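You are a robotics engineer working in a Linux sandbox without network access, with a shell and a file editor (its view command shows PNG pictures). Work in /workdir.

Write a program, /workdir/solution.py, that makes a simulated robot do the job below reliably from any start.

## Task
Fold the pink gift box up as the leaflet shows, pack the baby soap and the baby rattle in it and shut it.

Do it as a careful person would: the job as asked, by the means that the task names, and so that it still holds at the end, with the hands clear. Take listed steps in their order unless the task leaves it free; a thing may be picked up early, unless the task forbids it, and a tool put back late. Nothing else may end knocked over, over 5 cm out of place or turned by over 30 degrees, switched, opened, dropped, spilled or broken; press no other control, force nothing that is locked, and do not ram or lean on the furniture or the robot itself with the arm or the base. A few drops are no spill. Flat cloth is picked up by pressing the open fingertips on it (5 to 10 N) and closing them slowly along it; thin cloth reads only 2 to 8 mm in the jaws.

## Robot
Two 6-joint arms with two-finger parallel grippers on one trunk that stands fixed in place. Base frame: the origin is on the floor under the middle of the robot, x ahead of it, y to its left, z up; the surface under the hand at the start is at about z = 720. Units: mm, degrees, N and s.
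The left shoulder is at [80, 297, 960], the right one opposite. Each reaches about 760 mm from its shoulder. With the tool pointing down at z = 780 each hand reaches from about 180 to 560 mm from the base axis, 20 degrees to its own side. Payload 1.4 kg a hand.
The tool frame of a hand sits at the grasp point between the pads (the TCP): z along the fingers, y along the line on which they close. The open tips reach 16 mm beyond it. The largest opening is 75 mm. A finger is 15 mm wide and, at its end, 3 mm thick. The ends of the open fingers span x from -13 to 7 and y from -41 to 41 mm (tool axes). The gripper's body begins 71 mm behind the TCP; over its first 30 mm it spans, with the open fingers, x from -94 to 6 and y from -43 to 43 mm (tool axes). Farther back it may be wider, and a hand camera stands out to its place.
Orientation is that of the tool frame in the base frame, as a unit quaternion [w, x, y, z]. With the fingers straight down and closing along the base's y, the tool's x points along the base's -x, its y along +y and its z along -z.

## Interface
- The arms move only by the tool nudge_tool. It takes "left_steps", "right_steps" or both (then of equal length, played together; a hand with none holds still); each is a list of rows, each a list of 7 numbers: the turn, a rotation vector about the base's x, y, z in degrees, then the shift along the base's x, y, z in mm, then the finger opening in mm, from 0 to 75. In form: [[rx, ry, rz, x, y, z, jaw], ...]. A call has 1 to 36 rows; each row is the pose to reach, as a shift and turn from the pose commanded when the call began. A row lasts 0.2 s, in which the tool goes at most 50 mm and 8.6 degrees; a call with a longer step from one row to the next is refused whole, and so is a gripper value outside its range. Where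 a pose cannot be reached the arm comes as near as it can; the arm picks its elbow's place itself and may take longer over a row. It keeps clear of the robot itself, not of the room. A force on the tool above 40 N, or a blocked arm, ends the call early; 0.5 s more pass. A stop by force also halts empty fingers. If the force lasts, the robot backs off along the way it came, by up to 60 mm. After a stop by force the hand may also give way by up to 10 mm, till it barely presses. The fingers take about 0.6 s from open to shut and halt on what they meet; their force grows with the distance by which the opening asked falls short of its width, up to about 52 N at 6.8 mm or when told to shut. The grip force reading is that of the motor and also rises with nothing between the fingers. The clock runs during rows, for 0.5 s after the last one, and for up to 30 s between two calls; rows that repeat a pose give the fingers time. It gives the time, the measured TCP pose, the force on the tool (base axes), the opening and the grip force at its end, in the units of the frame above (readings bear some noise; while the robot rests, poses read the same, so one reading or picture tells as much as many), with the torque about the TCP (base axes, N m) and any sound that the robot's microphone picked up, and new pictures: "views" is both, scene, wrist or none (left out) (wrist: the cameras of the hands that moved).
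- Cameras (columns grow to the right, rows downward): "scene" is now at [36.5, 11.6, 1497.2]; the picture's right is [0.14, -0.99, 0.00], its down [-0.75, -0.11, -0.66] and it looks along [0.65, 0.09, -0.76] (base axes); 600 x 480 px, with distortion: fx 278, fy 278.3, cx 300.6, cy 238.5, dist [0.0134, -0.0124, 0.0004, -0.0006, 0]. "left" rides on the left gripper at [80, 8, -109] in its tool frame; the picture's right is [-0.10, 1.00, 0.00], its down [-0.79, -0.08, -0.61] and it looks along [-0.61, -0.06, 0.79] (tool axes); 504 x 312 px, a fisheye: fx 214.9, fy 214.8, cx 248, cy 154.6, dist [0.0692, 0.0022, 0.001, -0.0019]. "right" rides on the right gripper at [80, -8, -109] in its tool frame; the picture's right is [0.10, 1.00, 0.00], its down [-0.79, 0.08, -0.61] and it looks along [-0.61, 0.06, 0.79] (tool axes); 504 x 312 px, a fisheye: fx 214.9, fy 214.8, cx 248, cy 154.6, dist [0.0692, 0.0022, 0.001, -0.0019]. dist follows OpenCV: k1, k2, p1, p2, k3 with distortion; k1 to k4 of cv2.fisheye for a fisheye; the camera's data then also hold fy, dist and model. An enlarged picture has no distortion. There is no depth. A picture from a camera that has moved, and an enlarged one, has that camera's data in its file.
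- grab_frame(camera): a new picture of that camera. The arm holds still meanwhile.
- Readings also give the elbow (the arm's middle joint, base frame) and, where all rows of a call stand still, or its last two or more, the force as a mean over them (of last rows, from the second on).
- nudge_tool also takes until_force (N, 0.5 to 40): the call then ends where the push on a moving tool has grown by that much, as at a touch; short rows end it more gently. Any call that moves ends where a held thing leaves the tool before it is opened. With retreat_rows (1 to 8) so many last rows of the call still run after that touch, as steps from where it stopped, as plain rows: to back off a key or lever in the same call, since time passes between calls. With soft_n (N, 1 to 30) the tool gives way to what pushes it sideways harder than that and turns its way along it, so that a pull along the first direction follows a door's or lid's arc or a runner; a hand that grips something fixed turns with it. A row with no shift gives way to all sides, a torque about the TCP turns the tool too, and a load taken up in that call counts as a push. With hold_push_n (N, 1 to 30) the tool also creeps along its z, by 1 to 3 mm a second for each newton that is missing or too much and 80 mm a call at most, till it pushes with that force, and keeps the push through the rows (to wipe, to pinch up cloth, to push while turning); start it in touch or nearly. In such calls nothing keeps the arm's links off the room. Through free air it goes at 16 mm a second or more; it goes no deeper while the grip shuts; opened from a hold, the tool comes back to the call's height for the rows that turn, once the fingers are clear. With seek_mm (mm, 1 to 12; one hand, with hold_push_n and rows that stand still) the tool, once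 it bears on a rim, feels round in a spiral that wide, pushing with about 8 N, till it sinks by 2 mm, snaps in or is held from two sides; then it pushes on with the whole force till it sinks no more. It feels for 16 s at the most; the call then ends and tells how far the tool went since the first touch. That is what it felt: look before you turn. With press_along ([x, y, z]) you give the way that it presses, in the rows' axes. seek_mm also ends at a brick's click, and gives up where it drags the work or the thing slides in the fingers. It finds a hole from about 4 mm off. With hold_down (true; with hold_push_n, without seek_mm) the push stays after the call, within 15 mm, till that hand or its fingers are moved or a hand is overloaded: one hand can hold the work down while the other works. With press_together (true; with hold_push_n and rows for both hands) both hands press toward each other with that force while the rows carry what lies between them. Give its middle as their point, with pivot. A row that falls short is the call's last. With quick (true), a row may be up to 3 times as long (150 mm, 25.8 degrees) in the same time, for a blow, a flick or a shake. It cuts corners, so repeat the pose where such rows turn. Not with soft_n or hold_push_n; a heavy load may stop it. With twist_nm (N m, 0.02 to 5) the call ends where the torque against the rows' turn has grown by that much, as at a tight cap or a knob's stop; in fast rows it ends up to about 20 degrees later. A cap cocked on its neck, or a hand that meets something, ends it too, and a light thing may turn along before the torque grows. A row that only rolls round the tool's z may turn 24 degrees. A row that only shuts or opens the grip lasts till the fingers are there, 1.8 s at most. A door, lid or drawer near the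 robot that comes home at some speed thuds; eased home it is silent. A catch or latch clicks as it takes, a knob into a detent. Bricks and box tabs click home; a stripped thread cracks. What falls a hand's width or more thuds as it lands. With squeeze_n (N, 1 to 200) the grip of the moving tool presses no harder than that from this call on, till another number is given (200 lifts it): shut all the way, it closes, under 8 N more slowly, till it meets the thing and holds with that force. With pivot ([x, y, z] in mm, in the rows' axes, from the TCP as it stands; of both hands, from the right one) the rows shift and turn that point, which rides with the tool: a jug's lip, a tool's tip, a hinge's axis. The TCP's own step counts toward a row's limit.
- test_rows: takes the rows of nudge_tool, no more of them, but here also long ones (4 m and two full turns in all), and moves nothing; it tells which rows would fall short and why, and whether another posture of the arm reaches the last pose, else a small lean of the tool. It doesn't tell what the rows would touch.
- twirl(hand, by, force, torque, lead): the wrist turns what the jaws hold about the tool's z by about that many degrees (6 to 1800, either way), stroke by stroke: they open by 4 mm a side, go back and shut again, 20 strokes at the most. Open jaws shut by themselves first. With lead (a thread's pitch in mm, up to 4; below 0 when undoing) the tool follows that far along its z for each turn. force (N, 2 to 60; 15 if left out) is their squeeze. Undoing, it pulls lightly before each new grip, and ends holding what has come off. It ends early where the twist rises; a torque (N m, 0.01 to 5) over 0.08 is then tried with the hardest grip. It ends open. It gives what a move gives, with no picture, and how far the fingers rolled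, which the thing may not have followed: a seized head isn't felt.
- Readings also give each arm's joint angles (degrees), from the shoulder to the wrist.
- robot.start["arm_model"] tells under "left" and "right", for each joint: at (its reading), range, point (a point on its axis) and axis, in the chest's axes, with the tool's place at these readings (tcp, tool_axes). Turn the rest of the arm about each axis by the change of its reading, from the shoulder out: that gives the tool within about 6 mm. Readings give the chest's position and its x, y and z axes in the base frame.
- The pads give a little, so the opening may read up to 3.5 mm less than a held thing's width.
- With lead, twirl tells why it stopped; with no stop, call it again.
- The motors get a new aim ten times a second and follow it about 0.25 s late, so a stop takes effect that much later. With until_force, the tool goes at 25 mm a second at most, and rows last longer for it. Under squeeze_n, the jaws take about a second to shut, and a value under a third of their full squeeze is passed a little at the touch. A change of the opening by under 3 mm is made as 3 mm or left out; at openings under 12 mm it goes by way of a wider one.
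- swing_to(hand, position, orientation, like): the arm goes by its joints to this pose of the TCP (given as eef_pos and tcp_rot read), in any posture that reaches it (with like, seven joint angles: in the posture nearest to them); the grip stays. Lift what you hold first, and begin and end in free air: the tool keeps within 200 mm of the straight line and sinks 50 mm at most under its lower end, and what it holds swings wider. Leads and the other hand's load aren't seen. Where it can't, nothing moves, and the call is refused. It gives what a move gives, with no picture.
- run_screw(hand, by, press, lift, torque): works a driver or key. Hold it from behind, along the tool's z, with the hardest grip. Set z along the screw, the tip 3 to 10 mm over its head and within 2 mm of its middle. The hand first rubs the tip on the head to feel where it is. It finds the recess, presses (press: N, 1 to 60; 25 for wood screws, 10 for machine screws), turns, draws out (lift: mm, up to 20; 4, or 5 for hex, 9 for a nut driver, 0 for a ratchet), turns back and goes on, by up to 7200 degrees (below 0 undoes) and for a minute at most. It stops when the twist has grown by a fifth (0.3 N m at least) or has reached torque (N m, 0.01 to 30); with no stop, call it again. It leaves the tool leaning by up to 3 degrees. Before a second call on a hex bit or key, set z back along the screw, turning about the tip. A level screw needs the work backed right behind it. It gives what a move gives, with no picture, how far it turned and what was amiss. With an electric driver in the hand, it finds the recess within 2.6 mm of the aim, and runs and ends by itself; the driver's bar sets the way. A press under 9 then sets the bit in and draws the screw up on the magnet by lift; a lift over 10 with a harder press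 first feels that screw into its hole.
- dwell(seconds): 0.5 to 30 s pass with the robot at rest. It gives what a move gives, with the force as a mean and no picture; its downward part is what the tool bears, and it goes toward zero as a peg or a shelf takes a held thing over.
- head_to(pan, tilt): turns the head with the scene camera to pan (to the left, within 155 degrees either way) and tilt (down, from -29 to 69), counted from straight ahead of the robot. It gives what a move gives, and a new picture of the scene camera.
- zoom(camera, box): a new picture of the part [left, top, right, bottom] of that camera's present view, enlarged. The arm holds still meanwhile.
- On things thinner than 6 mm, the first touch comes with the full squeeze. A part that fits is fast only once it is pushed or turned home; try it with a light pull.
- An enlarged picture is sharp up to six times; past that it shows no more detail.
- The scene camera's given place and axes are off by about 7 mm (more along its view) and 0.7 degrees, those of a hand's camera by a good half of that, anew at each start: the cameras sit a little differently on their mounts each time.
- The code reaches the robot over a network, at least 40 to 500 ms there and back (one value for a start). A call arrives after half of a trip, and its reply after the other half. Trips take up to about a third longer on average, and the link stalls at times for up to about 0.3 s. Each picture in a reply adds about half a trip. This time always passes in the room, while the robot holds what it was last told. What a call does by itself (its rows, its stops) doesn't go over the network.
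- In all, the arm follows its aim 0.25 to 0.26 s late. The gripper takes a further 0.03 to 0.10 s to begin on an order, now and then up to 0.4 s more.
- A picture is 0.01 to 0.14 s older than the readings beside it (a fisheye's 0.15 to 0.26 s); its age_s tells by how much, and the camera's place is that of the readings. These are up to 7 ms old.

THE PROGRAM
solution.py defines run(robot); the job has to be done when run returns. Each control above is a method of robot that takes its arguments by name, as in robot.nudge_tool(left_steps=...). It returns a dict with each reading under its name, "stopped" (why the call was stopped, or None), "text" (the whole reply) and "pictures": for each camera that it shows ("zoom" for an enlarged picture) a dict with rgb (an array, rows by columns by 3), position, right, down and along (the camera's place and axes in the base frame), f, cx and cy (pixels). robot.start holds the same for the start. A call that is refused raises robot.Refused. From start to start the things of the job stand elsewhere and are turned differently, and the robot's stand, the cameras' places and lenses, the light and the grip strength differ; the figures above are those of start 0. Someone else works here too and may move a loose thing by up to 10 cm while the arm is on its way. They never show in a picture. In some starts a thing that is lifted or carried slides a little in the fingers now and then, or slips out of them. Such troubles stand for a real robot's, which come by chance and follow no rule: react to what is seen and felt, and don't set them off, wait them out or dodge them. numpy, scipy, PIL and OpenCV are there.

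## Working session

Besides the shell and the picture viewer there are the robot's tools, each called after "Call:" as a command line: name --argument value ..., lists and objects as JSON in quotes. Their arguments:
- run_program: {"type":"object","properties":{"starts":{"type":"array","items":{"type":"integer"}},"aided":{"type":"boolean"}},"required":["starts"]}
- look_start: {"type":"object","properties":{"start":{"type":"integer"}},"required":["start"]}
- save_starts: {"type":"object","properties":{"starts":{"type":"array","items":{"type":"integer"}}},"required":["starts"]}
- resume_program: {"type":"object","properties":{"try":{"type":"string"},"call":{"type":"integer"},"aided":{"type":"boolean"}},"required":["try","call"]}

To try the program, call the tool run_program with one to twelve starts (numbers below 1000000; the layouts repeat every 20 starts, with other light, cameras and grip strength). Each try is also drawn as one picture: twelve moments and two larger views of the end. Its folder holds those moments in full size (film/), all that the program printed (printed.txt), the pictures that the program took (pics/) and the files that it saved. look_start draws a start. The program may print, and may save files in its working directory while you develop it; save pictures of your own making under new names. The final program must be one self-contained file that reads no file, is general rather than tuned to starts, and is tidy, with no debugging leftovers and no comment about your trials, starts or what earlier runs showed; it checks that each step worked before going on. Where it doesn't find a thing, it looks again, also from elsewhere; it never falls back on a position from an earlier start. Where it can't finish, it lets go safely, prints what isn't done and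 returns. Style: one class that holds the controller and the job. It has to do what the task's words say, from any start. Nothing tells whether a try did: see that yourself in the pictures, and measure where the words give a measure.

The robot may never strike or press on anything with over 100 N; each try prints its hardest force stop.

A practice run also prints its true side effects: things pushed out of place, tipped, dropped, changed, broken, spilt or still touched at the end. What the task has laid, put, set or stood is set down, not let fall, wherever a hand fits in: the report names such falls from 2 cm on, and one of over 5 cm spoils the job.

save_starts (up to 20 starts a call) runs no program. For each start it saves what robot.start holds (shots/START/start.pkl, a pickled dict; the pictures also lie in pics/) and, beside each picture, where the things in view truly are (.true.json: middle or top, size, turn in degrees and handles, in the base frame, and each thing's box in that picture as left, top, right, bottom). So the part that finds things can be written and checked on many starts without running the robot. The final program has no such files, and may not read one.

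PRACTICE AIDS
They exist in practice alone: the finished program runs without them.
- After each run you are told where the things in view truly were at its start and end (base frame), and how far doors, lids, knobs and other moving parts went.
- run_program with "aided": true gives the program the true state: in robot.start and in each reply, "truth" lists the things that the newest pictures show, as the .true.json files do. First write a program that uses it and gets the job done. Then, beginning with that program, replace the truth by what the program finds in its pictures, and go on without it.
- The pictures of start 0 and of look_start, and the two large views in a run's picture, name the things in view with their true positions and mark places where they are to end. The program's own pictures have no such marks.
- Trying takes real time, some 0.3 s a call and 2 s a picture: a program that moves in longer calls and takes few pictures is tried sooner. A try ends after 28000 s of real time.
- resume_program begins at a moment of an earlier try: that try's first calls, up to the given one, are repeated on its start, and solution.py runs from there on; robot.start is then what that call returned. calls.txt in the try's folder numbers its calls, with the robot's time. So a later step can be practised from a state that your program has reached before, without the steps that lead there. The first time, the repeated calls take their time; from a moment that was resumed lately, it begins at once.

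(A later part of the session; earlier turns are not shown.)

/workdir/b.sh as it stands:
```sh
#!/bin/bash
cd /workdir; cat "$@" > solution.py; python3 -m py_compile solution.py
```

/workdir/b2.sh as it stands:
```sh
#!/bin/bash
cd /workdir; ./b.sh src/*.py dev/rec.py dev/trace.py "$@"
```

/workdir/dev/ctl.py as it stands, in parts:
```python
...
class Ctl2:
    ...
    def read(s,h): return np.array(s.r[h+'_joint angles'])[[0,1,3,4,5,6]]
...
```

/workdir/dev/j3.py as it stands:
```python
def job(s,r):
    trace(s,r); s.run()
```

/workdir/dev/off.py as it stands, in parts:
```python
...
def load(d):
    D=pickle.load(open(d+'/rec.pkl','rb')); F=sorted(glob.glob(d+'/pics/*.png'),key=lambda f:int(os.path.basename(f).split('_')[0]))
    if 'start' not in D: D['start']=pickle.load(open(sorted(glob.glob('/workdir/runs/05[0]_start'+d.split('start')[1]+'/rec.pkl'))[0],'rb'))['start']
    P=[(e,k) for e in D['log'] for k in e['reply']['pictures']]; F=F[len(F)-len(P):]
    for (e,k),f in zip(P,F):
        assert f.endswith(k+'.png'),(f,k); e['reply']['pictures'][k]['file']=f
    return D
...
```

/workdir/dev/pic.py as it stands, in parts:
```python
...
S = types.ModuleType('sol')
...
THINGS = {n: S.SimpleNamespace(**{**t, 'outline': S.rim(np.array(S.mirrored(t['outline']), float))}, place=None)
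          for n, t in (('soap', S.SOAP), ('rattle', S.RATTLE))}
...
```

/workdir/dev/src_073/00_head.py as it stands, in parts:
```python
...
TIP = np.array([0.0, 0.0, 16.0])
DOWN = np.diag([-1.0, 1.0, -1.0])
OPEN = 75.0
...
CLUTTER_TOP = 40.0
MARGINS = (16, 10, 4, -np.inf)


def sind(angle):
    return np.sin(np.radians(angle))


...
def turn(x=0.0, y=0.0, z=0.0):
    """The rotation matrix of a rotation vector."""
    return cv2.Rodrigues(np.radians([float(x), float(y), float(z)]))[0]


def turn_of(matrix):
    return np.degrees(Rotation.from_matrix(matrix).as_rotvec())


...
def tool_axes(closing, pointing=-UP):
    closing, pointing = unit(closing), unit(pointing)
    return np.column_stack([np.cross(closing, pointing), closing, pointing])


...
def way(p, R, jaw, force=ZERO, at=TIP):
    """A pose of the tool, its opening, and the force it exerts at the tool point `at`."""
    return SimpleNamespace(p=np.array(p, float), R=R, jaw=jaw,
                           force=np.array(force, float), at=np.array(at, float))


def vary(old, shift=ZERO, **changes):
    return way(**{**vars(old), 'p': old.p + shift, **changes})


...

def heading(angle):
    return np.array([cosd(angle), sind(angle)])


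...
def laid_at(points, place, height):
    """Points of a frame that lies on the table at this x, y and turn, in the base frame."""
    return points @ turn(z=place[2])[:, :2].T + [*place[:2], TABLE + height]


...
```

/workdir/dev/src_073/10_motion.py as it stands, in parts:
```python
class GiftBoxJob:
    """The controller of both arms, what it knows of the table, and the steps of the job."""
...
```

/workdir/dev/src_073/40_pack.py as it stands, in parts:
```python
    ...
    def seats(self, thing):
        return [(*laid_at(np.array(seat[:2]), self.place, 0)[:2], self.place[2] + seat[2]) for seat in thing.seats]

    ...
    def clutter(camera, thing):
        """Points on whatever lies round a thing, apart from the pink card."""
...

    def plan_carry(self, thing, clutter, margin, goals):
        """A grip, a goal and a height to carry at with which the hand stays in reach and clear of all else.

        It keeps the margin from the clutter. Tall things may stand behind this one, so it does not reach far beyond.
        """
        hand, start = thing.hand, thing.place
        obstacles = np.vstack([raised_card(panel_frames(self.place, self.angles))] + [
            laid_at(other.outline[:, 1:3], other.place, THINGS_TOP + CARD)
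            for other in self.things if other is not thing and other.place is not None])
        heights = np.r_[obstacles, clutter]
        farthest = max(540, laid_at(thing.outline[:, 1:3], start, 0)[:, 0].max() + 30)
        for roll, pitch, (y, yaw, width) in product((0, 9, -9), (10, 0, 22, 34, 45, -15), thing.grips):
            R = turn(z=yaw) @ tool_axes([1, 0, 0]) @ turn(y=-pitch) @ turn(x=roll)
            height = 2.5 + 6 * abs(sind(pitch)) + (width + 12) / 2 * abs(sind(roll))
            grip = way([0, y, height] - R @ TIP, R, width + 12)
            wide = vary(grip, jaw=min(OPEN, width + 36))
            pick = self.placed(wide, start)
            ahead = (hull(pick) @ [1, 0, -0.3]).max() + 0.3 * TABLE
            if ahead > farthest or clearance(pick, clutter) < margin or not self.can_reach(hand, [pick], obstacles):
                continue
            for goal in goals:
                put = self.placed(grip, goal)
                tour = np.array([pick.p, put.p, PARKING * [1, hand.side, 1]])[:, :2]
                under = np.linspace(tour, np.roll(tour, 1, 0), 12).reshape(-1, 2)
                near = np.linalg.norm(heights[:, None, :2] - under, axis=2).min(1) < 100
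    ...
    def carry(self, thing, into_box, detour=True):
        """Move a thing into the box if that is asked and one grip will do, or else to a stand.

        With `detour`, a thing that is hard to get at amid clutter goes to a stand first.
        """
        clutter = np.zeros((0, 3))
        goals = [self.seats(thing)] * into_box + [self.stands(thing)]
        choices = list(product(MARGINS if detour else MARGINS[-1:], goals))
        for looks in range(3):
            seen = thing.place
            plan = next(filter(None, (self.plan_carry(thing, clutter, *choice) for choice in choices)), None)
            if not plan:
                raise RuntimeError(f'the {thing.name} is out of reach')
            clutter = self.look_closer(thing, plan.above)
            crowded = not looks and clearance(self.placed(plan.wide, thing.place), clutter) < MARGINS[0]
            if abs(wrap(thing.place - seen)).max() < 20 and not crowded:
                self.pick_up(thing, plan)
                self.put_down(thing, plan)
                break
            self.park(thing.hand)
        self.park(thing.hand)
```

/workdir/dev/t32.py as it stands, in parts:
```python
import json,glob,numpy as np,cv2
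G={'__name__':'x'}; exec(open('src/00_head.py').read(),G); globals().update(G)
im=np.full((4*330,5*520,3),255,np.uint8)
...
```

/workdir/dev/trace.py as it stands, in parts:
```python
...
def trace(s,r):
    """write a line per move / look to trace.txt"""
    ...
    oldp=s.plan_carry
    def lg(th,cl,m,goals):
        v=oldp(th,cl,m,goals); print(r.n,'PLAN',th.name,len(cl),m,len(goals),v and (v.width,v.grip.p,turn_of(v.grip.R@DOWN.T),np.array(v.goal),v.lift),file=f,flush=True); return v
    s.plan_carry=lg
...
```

```bash
cd /workdir && cat src/30_fold.py | sed -n 1,215p
```

```text
    # Holding and moving the box

    def hover(self, hand, pose):
        """Swing to a pose of the box frame, and make sure from there that the box still lies as it did."""
        self.swing(hand, self.placed(pose))
        place = self.place
        self.look(hand)
        if abs(self.place - place).max() > 15:
            raise RuntimeError('the box has been moved')

    def rise(self, hand, height=100):
        """Take the load off the hand and lift it to at least this height."""
        unloaded = vary(hand.way, force=ZERO)
        self.go(hand, [unloaded, vary(unloaded, UP * max(0, TABLE + height - unloaded.p[2]))], speed=15)

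    def hold(self, hand, pose):
        """Press the card to the table."""
        unloaded = vary(pose, force=ZERO)
        self.hover(hand, backed(unloaded, 85))
        self.work(hand, [vary(unloaded, UP * 10)], speed=15)
        self.work(hand, [unloaded, pose], speed=3)

    def drag_grips(self, goal):
        """Ways to press on the blank, best first, each with the change of place that it is good for.

        To turn the blank takes both hands, far apart.
        """
        change = wrap(goal - self.place)
        if norm(change[:2]) < 30:
            fronts = [pressing((0, -150), 17), pressing((0, -95), 17), pressing((0, -95), 17, LEANING)]
            inside = [pressing((0, -10), 17, LEANING), pressing((0, 0), 17)]
            for front, back in product(fronts + inside if self.angles['front'] < 5 else inside,
                                       ((0, 230), (-55, 195), (55, 195), (-55, 150), (0, 135))):
                yield ([(self.left, front), (self.right, pressing(back, 17))],
                       np.r_[change[:2], np.clip(change[2], -20, 20)])
        for x, y, hand in product((0, -35, 35), (40, 0, 90, -50, 150), self.hands):
            yield [(hand, pressing((x, y), 19))], np.r_[capped(change[:2], 110), 0]

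    def drag_blank(self, goal):
        """Press on the flat box and slide it toward the goal."""
        for grips, change in self.drag_grips(goal):
            if all(self.can_reach(hand, [self.placed(stop, place) for stop in (pose, backed(pose, 85))],
                                  raised_card(panel_frames(place, self.angles)))
                   for hand, pose in grips for place in (self.place, self.place + change)):
                break
        else:
            return
        for hand, pose in grips:
            self.hold(hand, pose)
        pulls = {hand.name: capped(self.placed(pose, self.place + change).p - hand.way.p, 10) / 2
                 for hand, pose in grips}
        for share in (0.25, 0.5, 0.75, 1, 1, 1, 1):
            poses = [(hand, self.placed(pose, self.place + share * change)) for hand, pose in grips]
            self.play(*[(hand, self.line(hand, [vary(pose, force=pose.force + pulls[hand.name])] * 2))
                        for hand, pose in poses])
            pulls = {hand.name: capped(pulls[hand.name] + self.shortfall(hand) * [1, 1, 0] / 7, 13)
                     for hand, _ in grips}
            ahead = -self.shortfall(grips[0][0])[:2] - (1 - share) * change[:2]
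            if len(grips) == 1 and ahead @ change[:2] > 0:
                break
        self.play(*[(hand, self.line(hand, [vary(pose, -self.shortfall(hand) * [1, 1, 0], force=ZERO)], speed=20))
                    for hand, pose in poses])
        self.place = self.place + change
        for hand, _ in grips:
            self.rise(hand)
            self.park(hand)
        self.look(slack=8)

    def carry_tray(self, goal):
        """Take the box by its finished front wall and slide it to the goal."""
        self.clamp_front(0)
        self.place = goal
        self.work(self.left, [astride_front(23, 10, squeeze=9)] * 2, speed=4, turning=2)
        self.unclamp()
        self.park(self.left)
        self.look(slack=8)

    # Folding a panel with one hand

    def land(self, hand, name):
        """Set the open fingers down astride the crease and the panel; gives the inner one's inset."""
        inset = min(64, SPAN - 4 - width_to_edge(name, 0, 0, self.angles[name]))
        self.work(hand, [straddle(name, inset, -2.2, SPAN, lift=10)], speed=20)
        self.work(hand, [straddle(name, inset, -2.2, SPAN), straddle(name, inset, -2.2, SPAN, pin=21, press=6)], 3.4)
        return inset

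    def pinch_up(self, hand, name):
        """Pinch a nearly flat panel's edge and roll the hand to lift it."""
        start, length, top = self.angles[name], FOLDS[name][2], 36
        edge = width_to_edge(name, 0, 0, start)
        inset = self.land(hand, name)
        self.work(hand, [straddle(name, inset, -2.2, inset + edge, squeeze=squeeze, pin=21, press=6)
                         for squeeze in (4, 9, 9)], squeeze_n=13 if start < 6 else 10)
        inset, poses = self.opening(hand) + TIP_GAP - edge, []
        for roll in np.linspace(-2.2, top, 11)[1:]:
            slope = np.degrees(np.arcsin(min(0.707, sind(start + 2) + inset * sind(roll) / length)))
            poses.append(straddle(name, inset, roll, width_to_edge(name, inset, roll, roll + slope),
                                  squeeze=8, pin=27 - 4 * roll / top))
        self.work(hand, poses)
        self.work(hand, [straddle(name, inset, top, self.opening(hand) + TIP_GAP, pin=22),
                         straddle(name, inset, top - 8, SPAN, pin=19), straddle(name, inset, 8, SPAN, pin=17),
                         straddle(name, inset, 8, SPAN), straddle(name, inset, 8, SPAN, lift=8)], 8, 6)

    def sweep_over(self, hand, name, bend, seconds, most_press):
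        """Push a raised panel over to `bend` and hold it; tells whether the fingers' span allowed that."""
        start, top = self.angles[name], 38
        inset = self.land(hand, name)
        in_full = inset > FOLDS[name][2] + 2 or bend < 127
        if not in_full:
            bend, seconds = min(bend, 145 if inset > 44 else 126), 0
        poses = []
        for k in np.linspace(0, 1, 9):
            roll = top * max(0, (k - 0.25) / 0.75)
            angle = start + (min(bend, 90 + top) - start) * k
            poses.append(straddle(name, inset, roll, width_to_edge(name, inset, roll, angle), pin=22, press=4 * k))
        lever, over = inset * sind(top) + 1, []
        for angle in np.linspace(134, bend, 2 + int((bend - 136) / 6)) if bend > 134 else []:
            press = min(most_press, 8 + (angle - 134) * 0.67)
            x, z = lever * heading(angle) + CARD / 2 * heading(angle - 90) + [inset, -2.5]
            pose = straddle(name, inset, np.degrees(np.arctan2(z, x)), np.hypot(x, z), pin=27 - press, press=press)
            over.append(vary(pose, force=pose.force - 0.1 * press * np.r_[FOLDS[name][1], 0]))
        self.work(hand, poses + over + (poses + over)[-1:], squeeze_n=25)
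        if seconds:
            self.wait(seconds)
        self.work(hand, over[-2::-1][::2] + poses[:1:-2] + [straddle(name, inset, 0, SPAN, pin=19),
                  straddle(name, inset, 0, SPAN), straddle(name, inset, 0, SPAN, lift=8)], 10, 6)
        return in_full

    def fold_up(self, hand, name, goal, bend, seconds=0, most_press=0):
        """Fold a panel, stage by stage, till it stays at the goal's angle or more."""
        ears = [other for other, panel in PANELS.items() if panel.parent == name]
        for stage in range(11):
            if stage == 0 or hand.adrift:
                self.rise(hand)
                self.hover(hand, straddle(name, 20, -2.2, SPAN, lift=80))
            start = self.angles[name]
            if start >= goal:
                self.rise(hand)
                return
            self.unsure = {name: (start - 14, min(start + 70, 110)), **{ear: (-50, 5) for ear in ears if start > 55}}
            if start < 32:
                self.pinch_up(hand, name)
            elif self.sweep_over(hand, name, bend, seconds, most_press):
                bend, most_press = bend + 3, most_press + 2
            self.look(hand)
        raise RuntimeError(f'the {name} does not stay up')

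    # Folding the ears

    def at_ear(self, name, angle, lever, jaw, facing, skew=0):
        """The fingers either side of where an ear would be at this angle, `lever` from its crease."""
        sx, sy = np.sign(PANELS[name].outline[0])
        lean, yaw = cosd(self.angles[PANELS[name].parent]), np.clip(angle, skew, 163)
        R = tool_axes(np.cross(-UP, facing * np.array([-sx * sind(yaw), sy * cosd(yaw), 0])))
        tips = [sx * (86.5 + 42 * lean - lever * sind(angle)), sy * (63.4 + lever * cosd(angle)),
                34 + lever * sind(angle) * lean]
        return way(tips - R @ TIP, R, jaw)

    def reach_down(self, hand, name, pose):
        """Bring the fingers down round an ear; tells whether they have got there."""
        self.hover(hand, vary(pose, UP * 55))
        self.unsure = {PANELS[name].parent: (78, 98), name: (-50, 115)}
        self.work(hand, [vary(pose, UP * 55), pose], speed=12)
        return self.shortfall(hand)[2] > -8

    def fork_ear(self, hand, name):
        """Take an ear loosely between the fingers and swing it far past square.

        The wrist cannot turn that far with a near ear that leans outward, which takes two goes.
        """
        start = self.angles[name]
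        if 'left' in name:
            facing, lever, skew, bend, back = 1, 45, 0, 163, 96
        elif start < -8:
            facing, lever, skew, bend, back = 1, 45, 0, 58, 30
        else:
            facing, lever, skew, bend, back = -1, 36, 32, 163, 96

        def fork(angle, jaw):
            return self.at_ear(name, angle, lever, jaw, facing, skew)

        if self.reach_down(hand, name, fork(start, 44)):
            start = max(start, skew)
            self.work(hand, [fork(start, 6)] * 2)
            self.work(hand, [fork(angle, 6) for angle in np.r_[np.linspace(start, bend, 10), bend, bend,
                                                               np.linspace(bend, back, 6)]], 12, 7.5)
            self.work(hand, [fork(back - 12, 26)], turning=7.5)

    def pinch_ear(self, hand, name, bend):
        """Take the corner between an ear and its side in the fingers and squeeze it together."""
        def pinch(angle, reach):
            half = 90 - angle / 2
            jaw = min(OPEN, 2 * reach * sind(half) + CARD / cosd(half) - TIP_GAP)
            return self.at_ear(name, 180 - half, reach * cosd(half) - 6, jaw, 1 if 'left' in name else -1)

        start = self.angles[name]
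        if self.reach_down(hand, name, vary(pinch(start, 26), jaw=OPEN)):
            poses = [pinch(*stage) for stage in np.linspace((start, 30), (bend, 42), 10)]
            self.work(hand, poses + poses[-1:], squeeze_n=25)
            self.work(hand, poses[-2:0:-2] + [vary(pinch(85, 26), jaw=OPEN)], 10, 6)

    def fold_ear(self, hand, name):
        """Swing an ear in, then pinch its crease till it stays square; swinging alone leaves it short of that."""
        bend = 161
        for _ in range(7):
            if self.angles[name] > 85.5:
                return
            most = 82 if self.angles[name] < 62 else 115
            if self.angles[name] < 62:
                self.fork_ear(hand, name)
            else:
                self.pinch_ear(hand, name, bend)
                bend = min(bend + 4, 172)
            self.rise(hand, 105)
            self.look(hand)
```

```bash
cd /workdir && python3 - <<'E'
p='src/40_pack.py'; s=open(p).read()
s=s.replace('''    def plan_carry(self, thing, clutter, margin, goals):
        """A grip, a goal and a height to carry at with which the hand stays in reach and clear of all else.

        It keeps the margin from the clutter. Tall things may stand behind this one, so it does not reach far beyond.
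        """''','''    def plan_carry(self, thing, clutter, margin, rolls, goals):
        """A grip, a goal and a height to carry at with which the hand stays in reach and clear of all else.

        It keeps the margin from the clutter. Tall things may stand behind this one, so it does not reach far beyond.
        """''')
s=s.replace('''        for roll, pitch, (y, yaw, width) in product((0, 9, -9), (10, 0, 22, 34, 45, -15), thing.grips):
            R = turn(z=yaw) @ tool_axes([1, 0, 0]) @ turn(y=-pitch) @ turn(x=roll)
            height = 2.5 + 6 * abs(sind(pitch)) + (width + 12) / 2 * abs(sind(roll))
            grip = way([0, y, height] - R @ TIP, R, width + 12)
            wide = vary(grip, jaw=min(OPEN, width + 36))
''','''        for (pick_roll, put_roll), pitch, (y, yaw, width) in product(rolls, (10, 0, 22, 34, 45, -15), thing.grips):
            wide = vary(astride_thing(y, yaw, width, pitch, pick_roll), jaw=min(OPEN, width + 36))
            grip = astride_thing(y, yaw, width, pitch, put_roll)
''')
s=s.replace('''        With `detour`, a thing that is hard to get at amid clutter goes to a stand first.
''','''        With `detour`, a thing that lies amid clutter or allows no level grip goes to a stand first.
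''')
s=s.replace('''        choices = list(product(MARGINS if detour else MARGINS[-1:], goals))
''','''        manners = product(MARGINS, (LEVEL, ASLANT)) if detour else [(MARGINS[-1], LEVEL + ASLANT)]
        choices = [(*manner, places) for manner, places in product(manners, goals)]
''')
open(p,'w').write(s)
p='src/00_head.py'; s=open(p).read()
s=s.replace('''MARGINS = (16, 10, 4, -np.inf)
''','''MARGINS = (16, 10, 4, -np.inf)

# How a hand may be rolled to pick a thing up and to put it down. Both fingers reach deep only in a level grip.
LEVEL = [(0, 0), (0, 9), (0, -9)]
ASLANT = [(9, 9), (-9, -9)]
''')
s=s.replace('''def heading(angle):''','''def astride_thing(y, yaw, width, pitch, roll):
    """The fingers either side of a thing, in its own frame, with the lower tip just off the table."""
    R = turn(z=yaw) @ tool_axes([1, 0, 0]) @ turn(y=-pitch) @ turn(x=roll)
    height = 2.5 + 6 * abs(sind(pitch)) + (width + 12) / 2 * abs(sind(roll))
    return way([0, y, height] - R @ TIP, R, width + 12)


def heading(angle):''')
open(p,'w').write(s)
p='dev/trace.py'; s=open(p).read()
s=s.replace("def lg(th,cl,m,goals):","def lg(th,cl,m,rolls,goals):").replace("v=oldp(th,cl,m,goals); print(r.n,'PLAN',th.name,len(cl),m,len(goals),v and (v.width,v.grip.p,turn_of(v.grip.R@DOWN.T),","v=oldp(th,cl,m,rolls,goals); print(r.n,'PLAN',th.name,len(cl),m,len(rolls),len(goals),v and (v.width,v.wide.R[2].round(2).tolist(),v.grip.R[2].round(2).tolist(),")
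open(p,'w').write(s)
E
cat > dev/plans.py <<'E'
"""What the planner picks at the recorded moments at which a carry began."""
import sys; sys.path.insert(0,'/workdir/dev')
from pic import *
import pickle, time
for d in sys.argv[1:]:
    rec=pickle.load(open(d+'/rec.pkl','rb')); log=rec['log']; out=[]
    for i,l in enumerate(log):
        if 'stands' not in l['where']: continue
        st=dict(l['state']); s=S.GiftBoxJob.__new__(S.GiftBoxJob)
        s.hands=tuple(S.SimpleNamespace(**h) for h in st.pop('hands')); st.pop('overview')
        s.things=[S.SimpleNamespace(**{**vars(t),'place':p},hand=h) for t,h,p in zip(THINGS.values(),s.hands,st.pop('places'))]; vars(s).update(st)
        nxt=[m for m in log[i:i+5] if m['call']=='nudge_tool']
        if not nxt: continue
        th=s.things['right_steps' in nxt[0]['kw']]
        into='pack' in l['where']; off=(th.outline[:,2].min()+th.outline[:,2].max())/2
        stands=[(*S.laid_at(np.array([0,-off]),(401,391*th.hand.side,yaw),0)[:2],yaw) for yaw in (90,-90,60,120,-60,-120,30,150,-30,-150,0,180)]
        t=time.time()
        for rolls,goals in S.product((S.LEVEL,S.ASLANT),[s.seats(th)]*into+[stands]):
            v=s.plan_carry(th,np.zeros((0,3)),16,rolls,goals)
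            if v: break
        ro=lambda p: round(np.degrees(np.arcsin(p.R[2,1])))
        out.append(f"{th.name[5]}{'>box' if into else ''}:"+(f"{'seat' if goals is not stands else 'stand'} w{v.width} p{round(np.degrees(np.arcsin(v.wide.R[2,0])))} r{ro(v.wide)}/{ro(v.grip)} {time.time()-t:.0f}s" if v else 'NONE'))
    print(d[5:],' | '.join(out[:6]),flush=True)
E
python3 dev/plans.py runs/062_start{41,43,44,47,49,54,55,57,58} runs/064_start{200,205} runs/065_start* runs/074_start154
```

```text
062_start41 s:stand w50 p-10 r0/0 0s | r:stand w14 p-10 r0/0 0s
062_start43 r:stand w14 p-10 r0/0 0s
062_start44 s:stand w50 p-10 r0/0 0s
062_start47 s:stand w50 p-10 r0/0 0s | r:stand w14 p-10 r0/0 0s
062_start49 s:stand w50 p-22 r0/0 0s | r:stand w52 p-10 r0/0 0s
062_start54 s:stand w50 p-10 r0/0 0s
062_start55 s:stand w50 p-10 r0/0 0s | r:stand w52 p0 r0/0 2s | r:stand w52 p0 r0/0 1s
062_start57 s:stand w50 p-10 r0/0 0s | r:stand w14 p-10 r0/0 0s
062_start58 s:stand w50 p-10 r0/0 0s
064_start200 s:stand w50 p-10 r0/0 0s | r:stand w14 p-10 r0/0 0s
064_start205 s:stand w50 p-10 r0/0 0s | r:stand w14 p-10 r0/0 0s
065_start202 s:stand w50 p-10 r0/0 0s | r:stand w14 p-10 r0/0 0s
065_start206 s:stand w50 p-10 r0/0 0s
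065_start208 s:stand w50 p-10 r0/0 0s | r:stand w14 p-10 r0/0 0s
065_start210 s:stand w50 p-10 r0/0 0s | r:stand w14 p-10 r0/0 0s
065_start211 s:stand w50 p-22 r0/0 0s | r>box:stand w52 p-10 r0/0 4s
065_start212 s:stand w50 p-10 r0/0 0s | r:stand w14 p-10 r0/0 0s
065_start213 s:stand w50 p-34 r0/0 0s | r>box:stand w52 p-34 r0/0 5s
065_start215 s:stand w50 p-10 r0/0 0s | r:stand w52 p0 r0/0 2s
065_start216 r:stand w14 p-10 r0/0 0s
065_start217 s:stand w50 p-10 r0/0 0s | r:stand w14 p-10 r0/0 0s
065_start218 s:stand w50 p-10 r0/0 0s
065_start219 s:stand w50 p-10 r0/0 0s
074_start154 s:stand w50 p-10 r0/0 0s | s>box:seat w50 p-10 r0/9 1s | r>box:seat w14 p-22 r0/8 4s
```

```bash
cd /workdir && sed -i "s/if 'stands' not in l\['where'\]: continue/if 'carry' not in l['where'] or 'carry' in log[i-1]['where'] or 'pack' not in l['where']: continue/" dev/plans.py && (python3 dev/plans.py runs/062_start{41,43,44,47,49,54,55,57,58} runs/064_start{200,205} > /tmp/pa.txt & python3 dev/plans.py runs/065_start* runs/071_start* runs/072_start* > /tmp/pb.txt; wait; cat /tmp/pa.txt /tmp/pb.txt)
```

```text
062_start41 s>box:seat w50 p-10 r0/9 2s | r>box:seat w14 p-10 r0/0 0s
062_start43 s>box:seat w50 p-10 r0/9 1s | r>box:seat w14 p-10 r0/0 0s
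062_start44 s>box:seat w50 p-10 r0/9 2s | r>box:seat w52 p0 r0/0 1s
062_start47 s>box:seat w50 p-10 r0/9 2s | r>box:seat w14 p-10 r0/0 0s
062_start49 s>box:seat w50 p-10 r0/9 2s | r>box:seat w52 p0 r0/0 1s
062_start54 s>box:seat w50 p-10 r0/9 2s | r>box:seat w14 p-22 r0/8 9s
062_start55 s>box:seat w50 p-10 r0/9 2s | s>box:seat w50 p-10 r0/9 2s | r>box:seat w52 p0 r0/0 1s | r>box:seat w52 p0 r0/0 1s
062_start57 s>box:seat w50 p-10 r0/9 2s | r>box:seat w52 p0 r0/0 1s
062_start58 s>box:seat w50 p-10 r0/9 2s | r>box:seat w14 p-10 r0/0 0s
064_start200 s>box:seat w50 p-10 r0/9 2s | r>box:seat w52 p0 r0/0 1s
064_start205 s>box:seat w50 p-10 r0/9 2s | r>box:seat w14 p-10 r0/0 0s
065_start202 s>box:seat w50 p-10 r0/9 2s | r>box:seat w14 p-10 r0/0 0s
065_start206 s>box:seat w50 p-10 r0/9 2s | r>box:seat w52 p0 r0/0 1s
065_start208 s>box:seat w50 p-10 r0/9 2s | r>box:seat w52 p0 r0/0 1s
065_start210 s>box:seat w50 p-10 r0/9 2s | r>box:seat w52 p0 r0/0 1s
065_start211 s>box:seat w50 p-10 r0/9 2s | r>box:stand w52 p-10 r0/0 10s | r>box:seat w52 p0 r0/0 1s
065_start212 s>box:seat w50 p-10 r0/9 2s | r>box:seat w52 p0 r0/0 1s | r>box:seat w52 p0 r0/0 1s
065_start213 s>box:seat w50 p-10 r0/9 2s | r>box:stand w52 p-34 r0/0 9s | r>box:seat w52 p0 r0/9 4s
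065_start215 s>box:seat w50 p-10 r0/9 1s | r>box:seat w52 p0 r0/0 1s
065_start216 s>box:seat w50 p-10 r0/9 1s | r>box:seat w52 p0 r0/0 1s
065_start217 s>box:seat w50 p-10 r0/9 1s | r>box:seat w52 p0 r0/0 1s
065_start218 s>box:seat w50 p-10 r0/9 1s | s>box:seat w50 p-10 r0/9 1s | r>box:seat w14 p-10 r0/0 0s
065_start219 s>box:seat w50 p-10 r0/9 1s | r>box:seat w14 p0 r0/0 0s
071_start116 s>box:seat w50 p-10 r0/9 1s | r>box:seat w52 p0 r0/0 1s
071_start144 s>box:seat w50 p-10 r0/9 1s | r>box:seat w52 p0 r0/0 1s
071_start146 s>box:seat w50 p-10 r0/9 1s | r>box:seat w52 p0 r0/0 0s
071_start147 s>box:seat w50 p-10 r0/9 1s | r>box:seat w14 p-10 r0/0 0s
072_start106 
072_start112 
072_start113 
072_start144 
072_start146 
072_start147 
```

```bash
cd /workdir && ./b2.sh dev/j3.py
```

```text
(no output)
```

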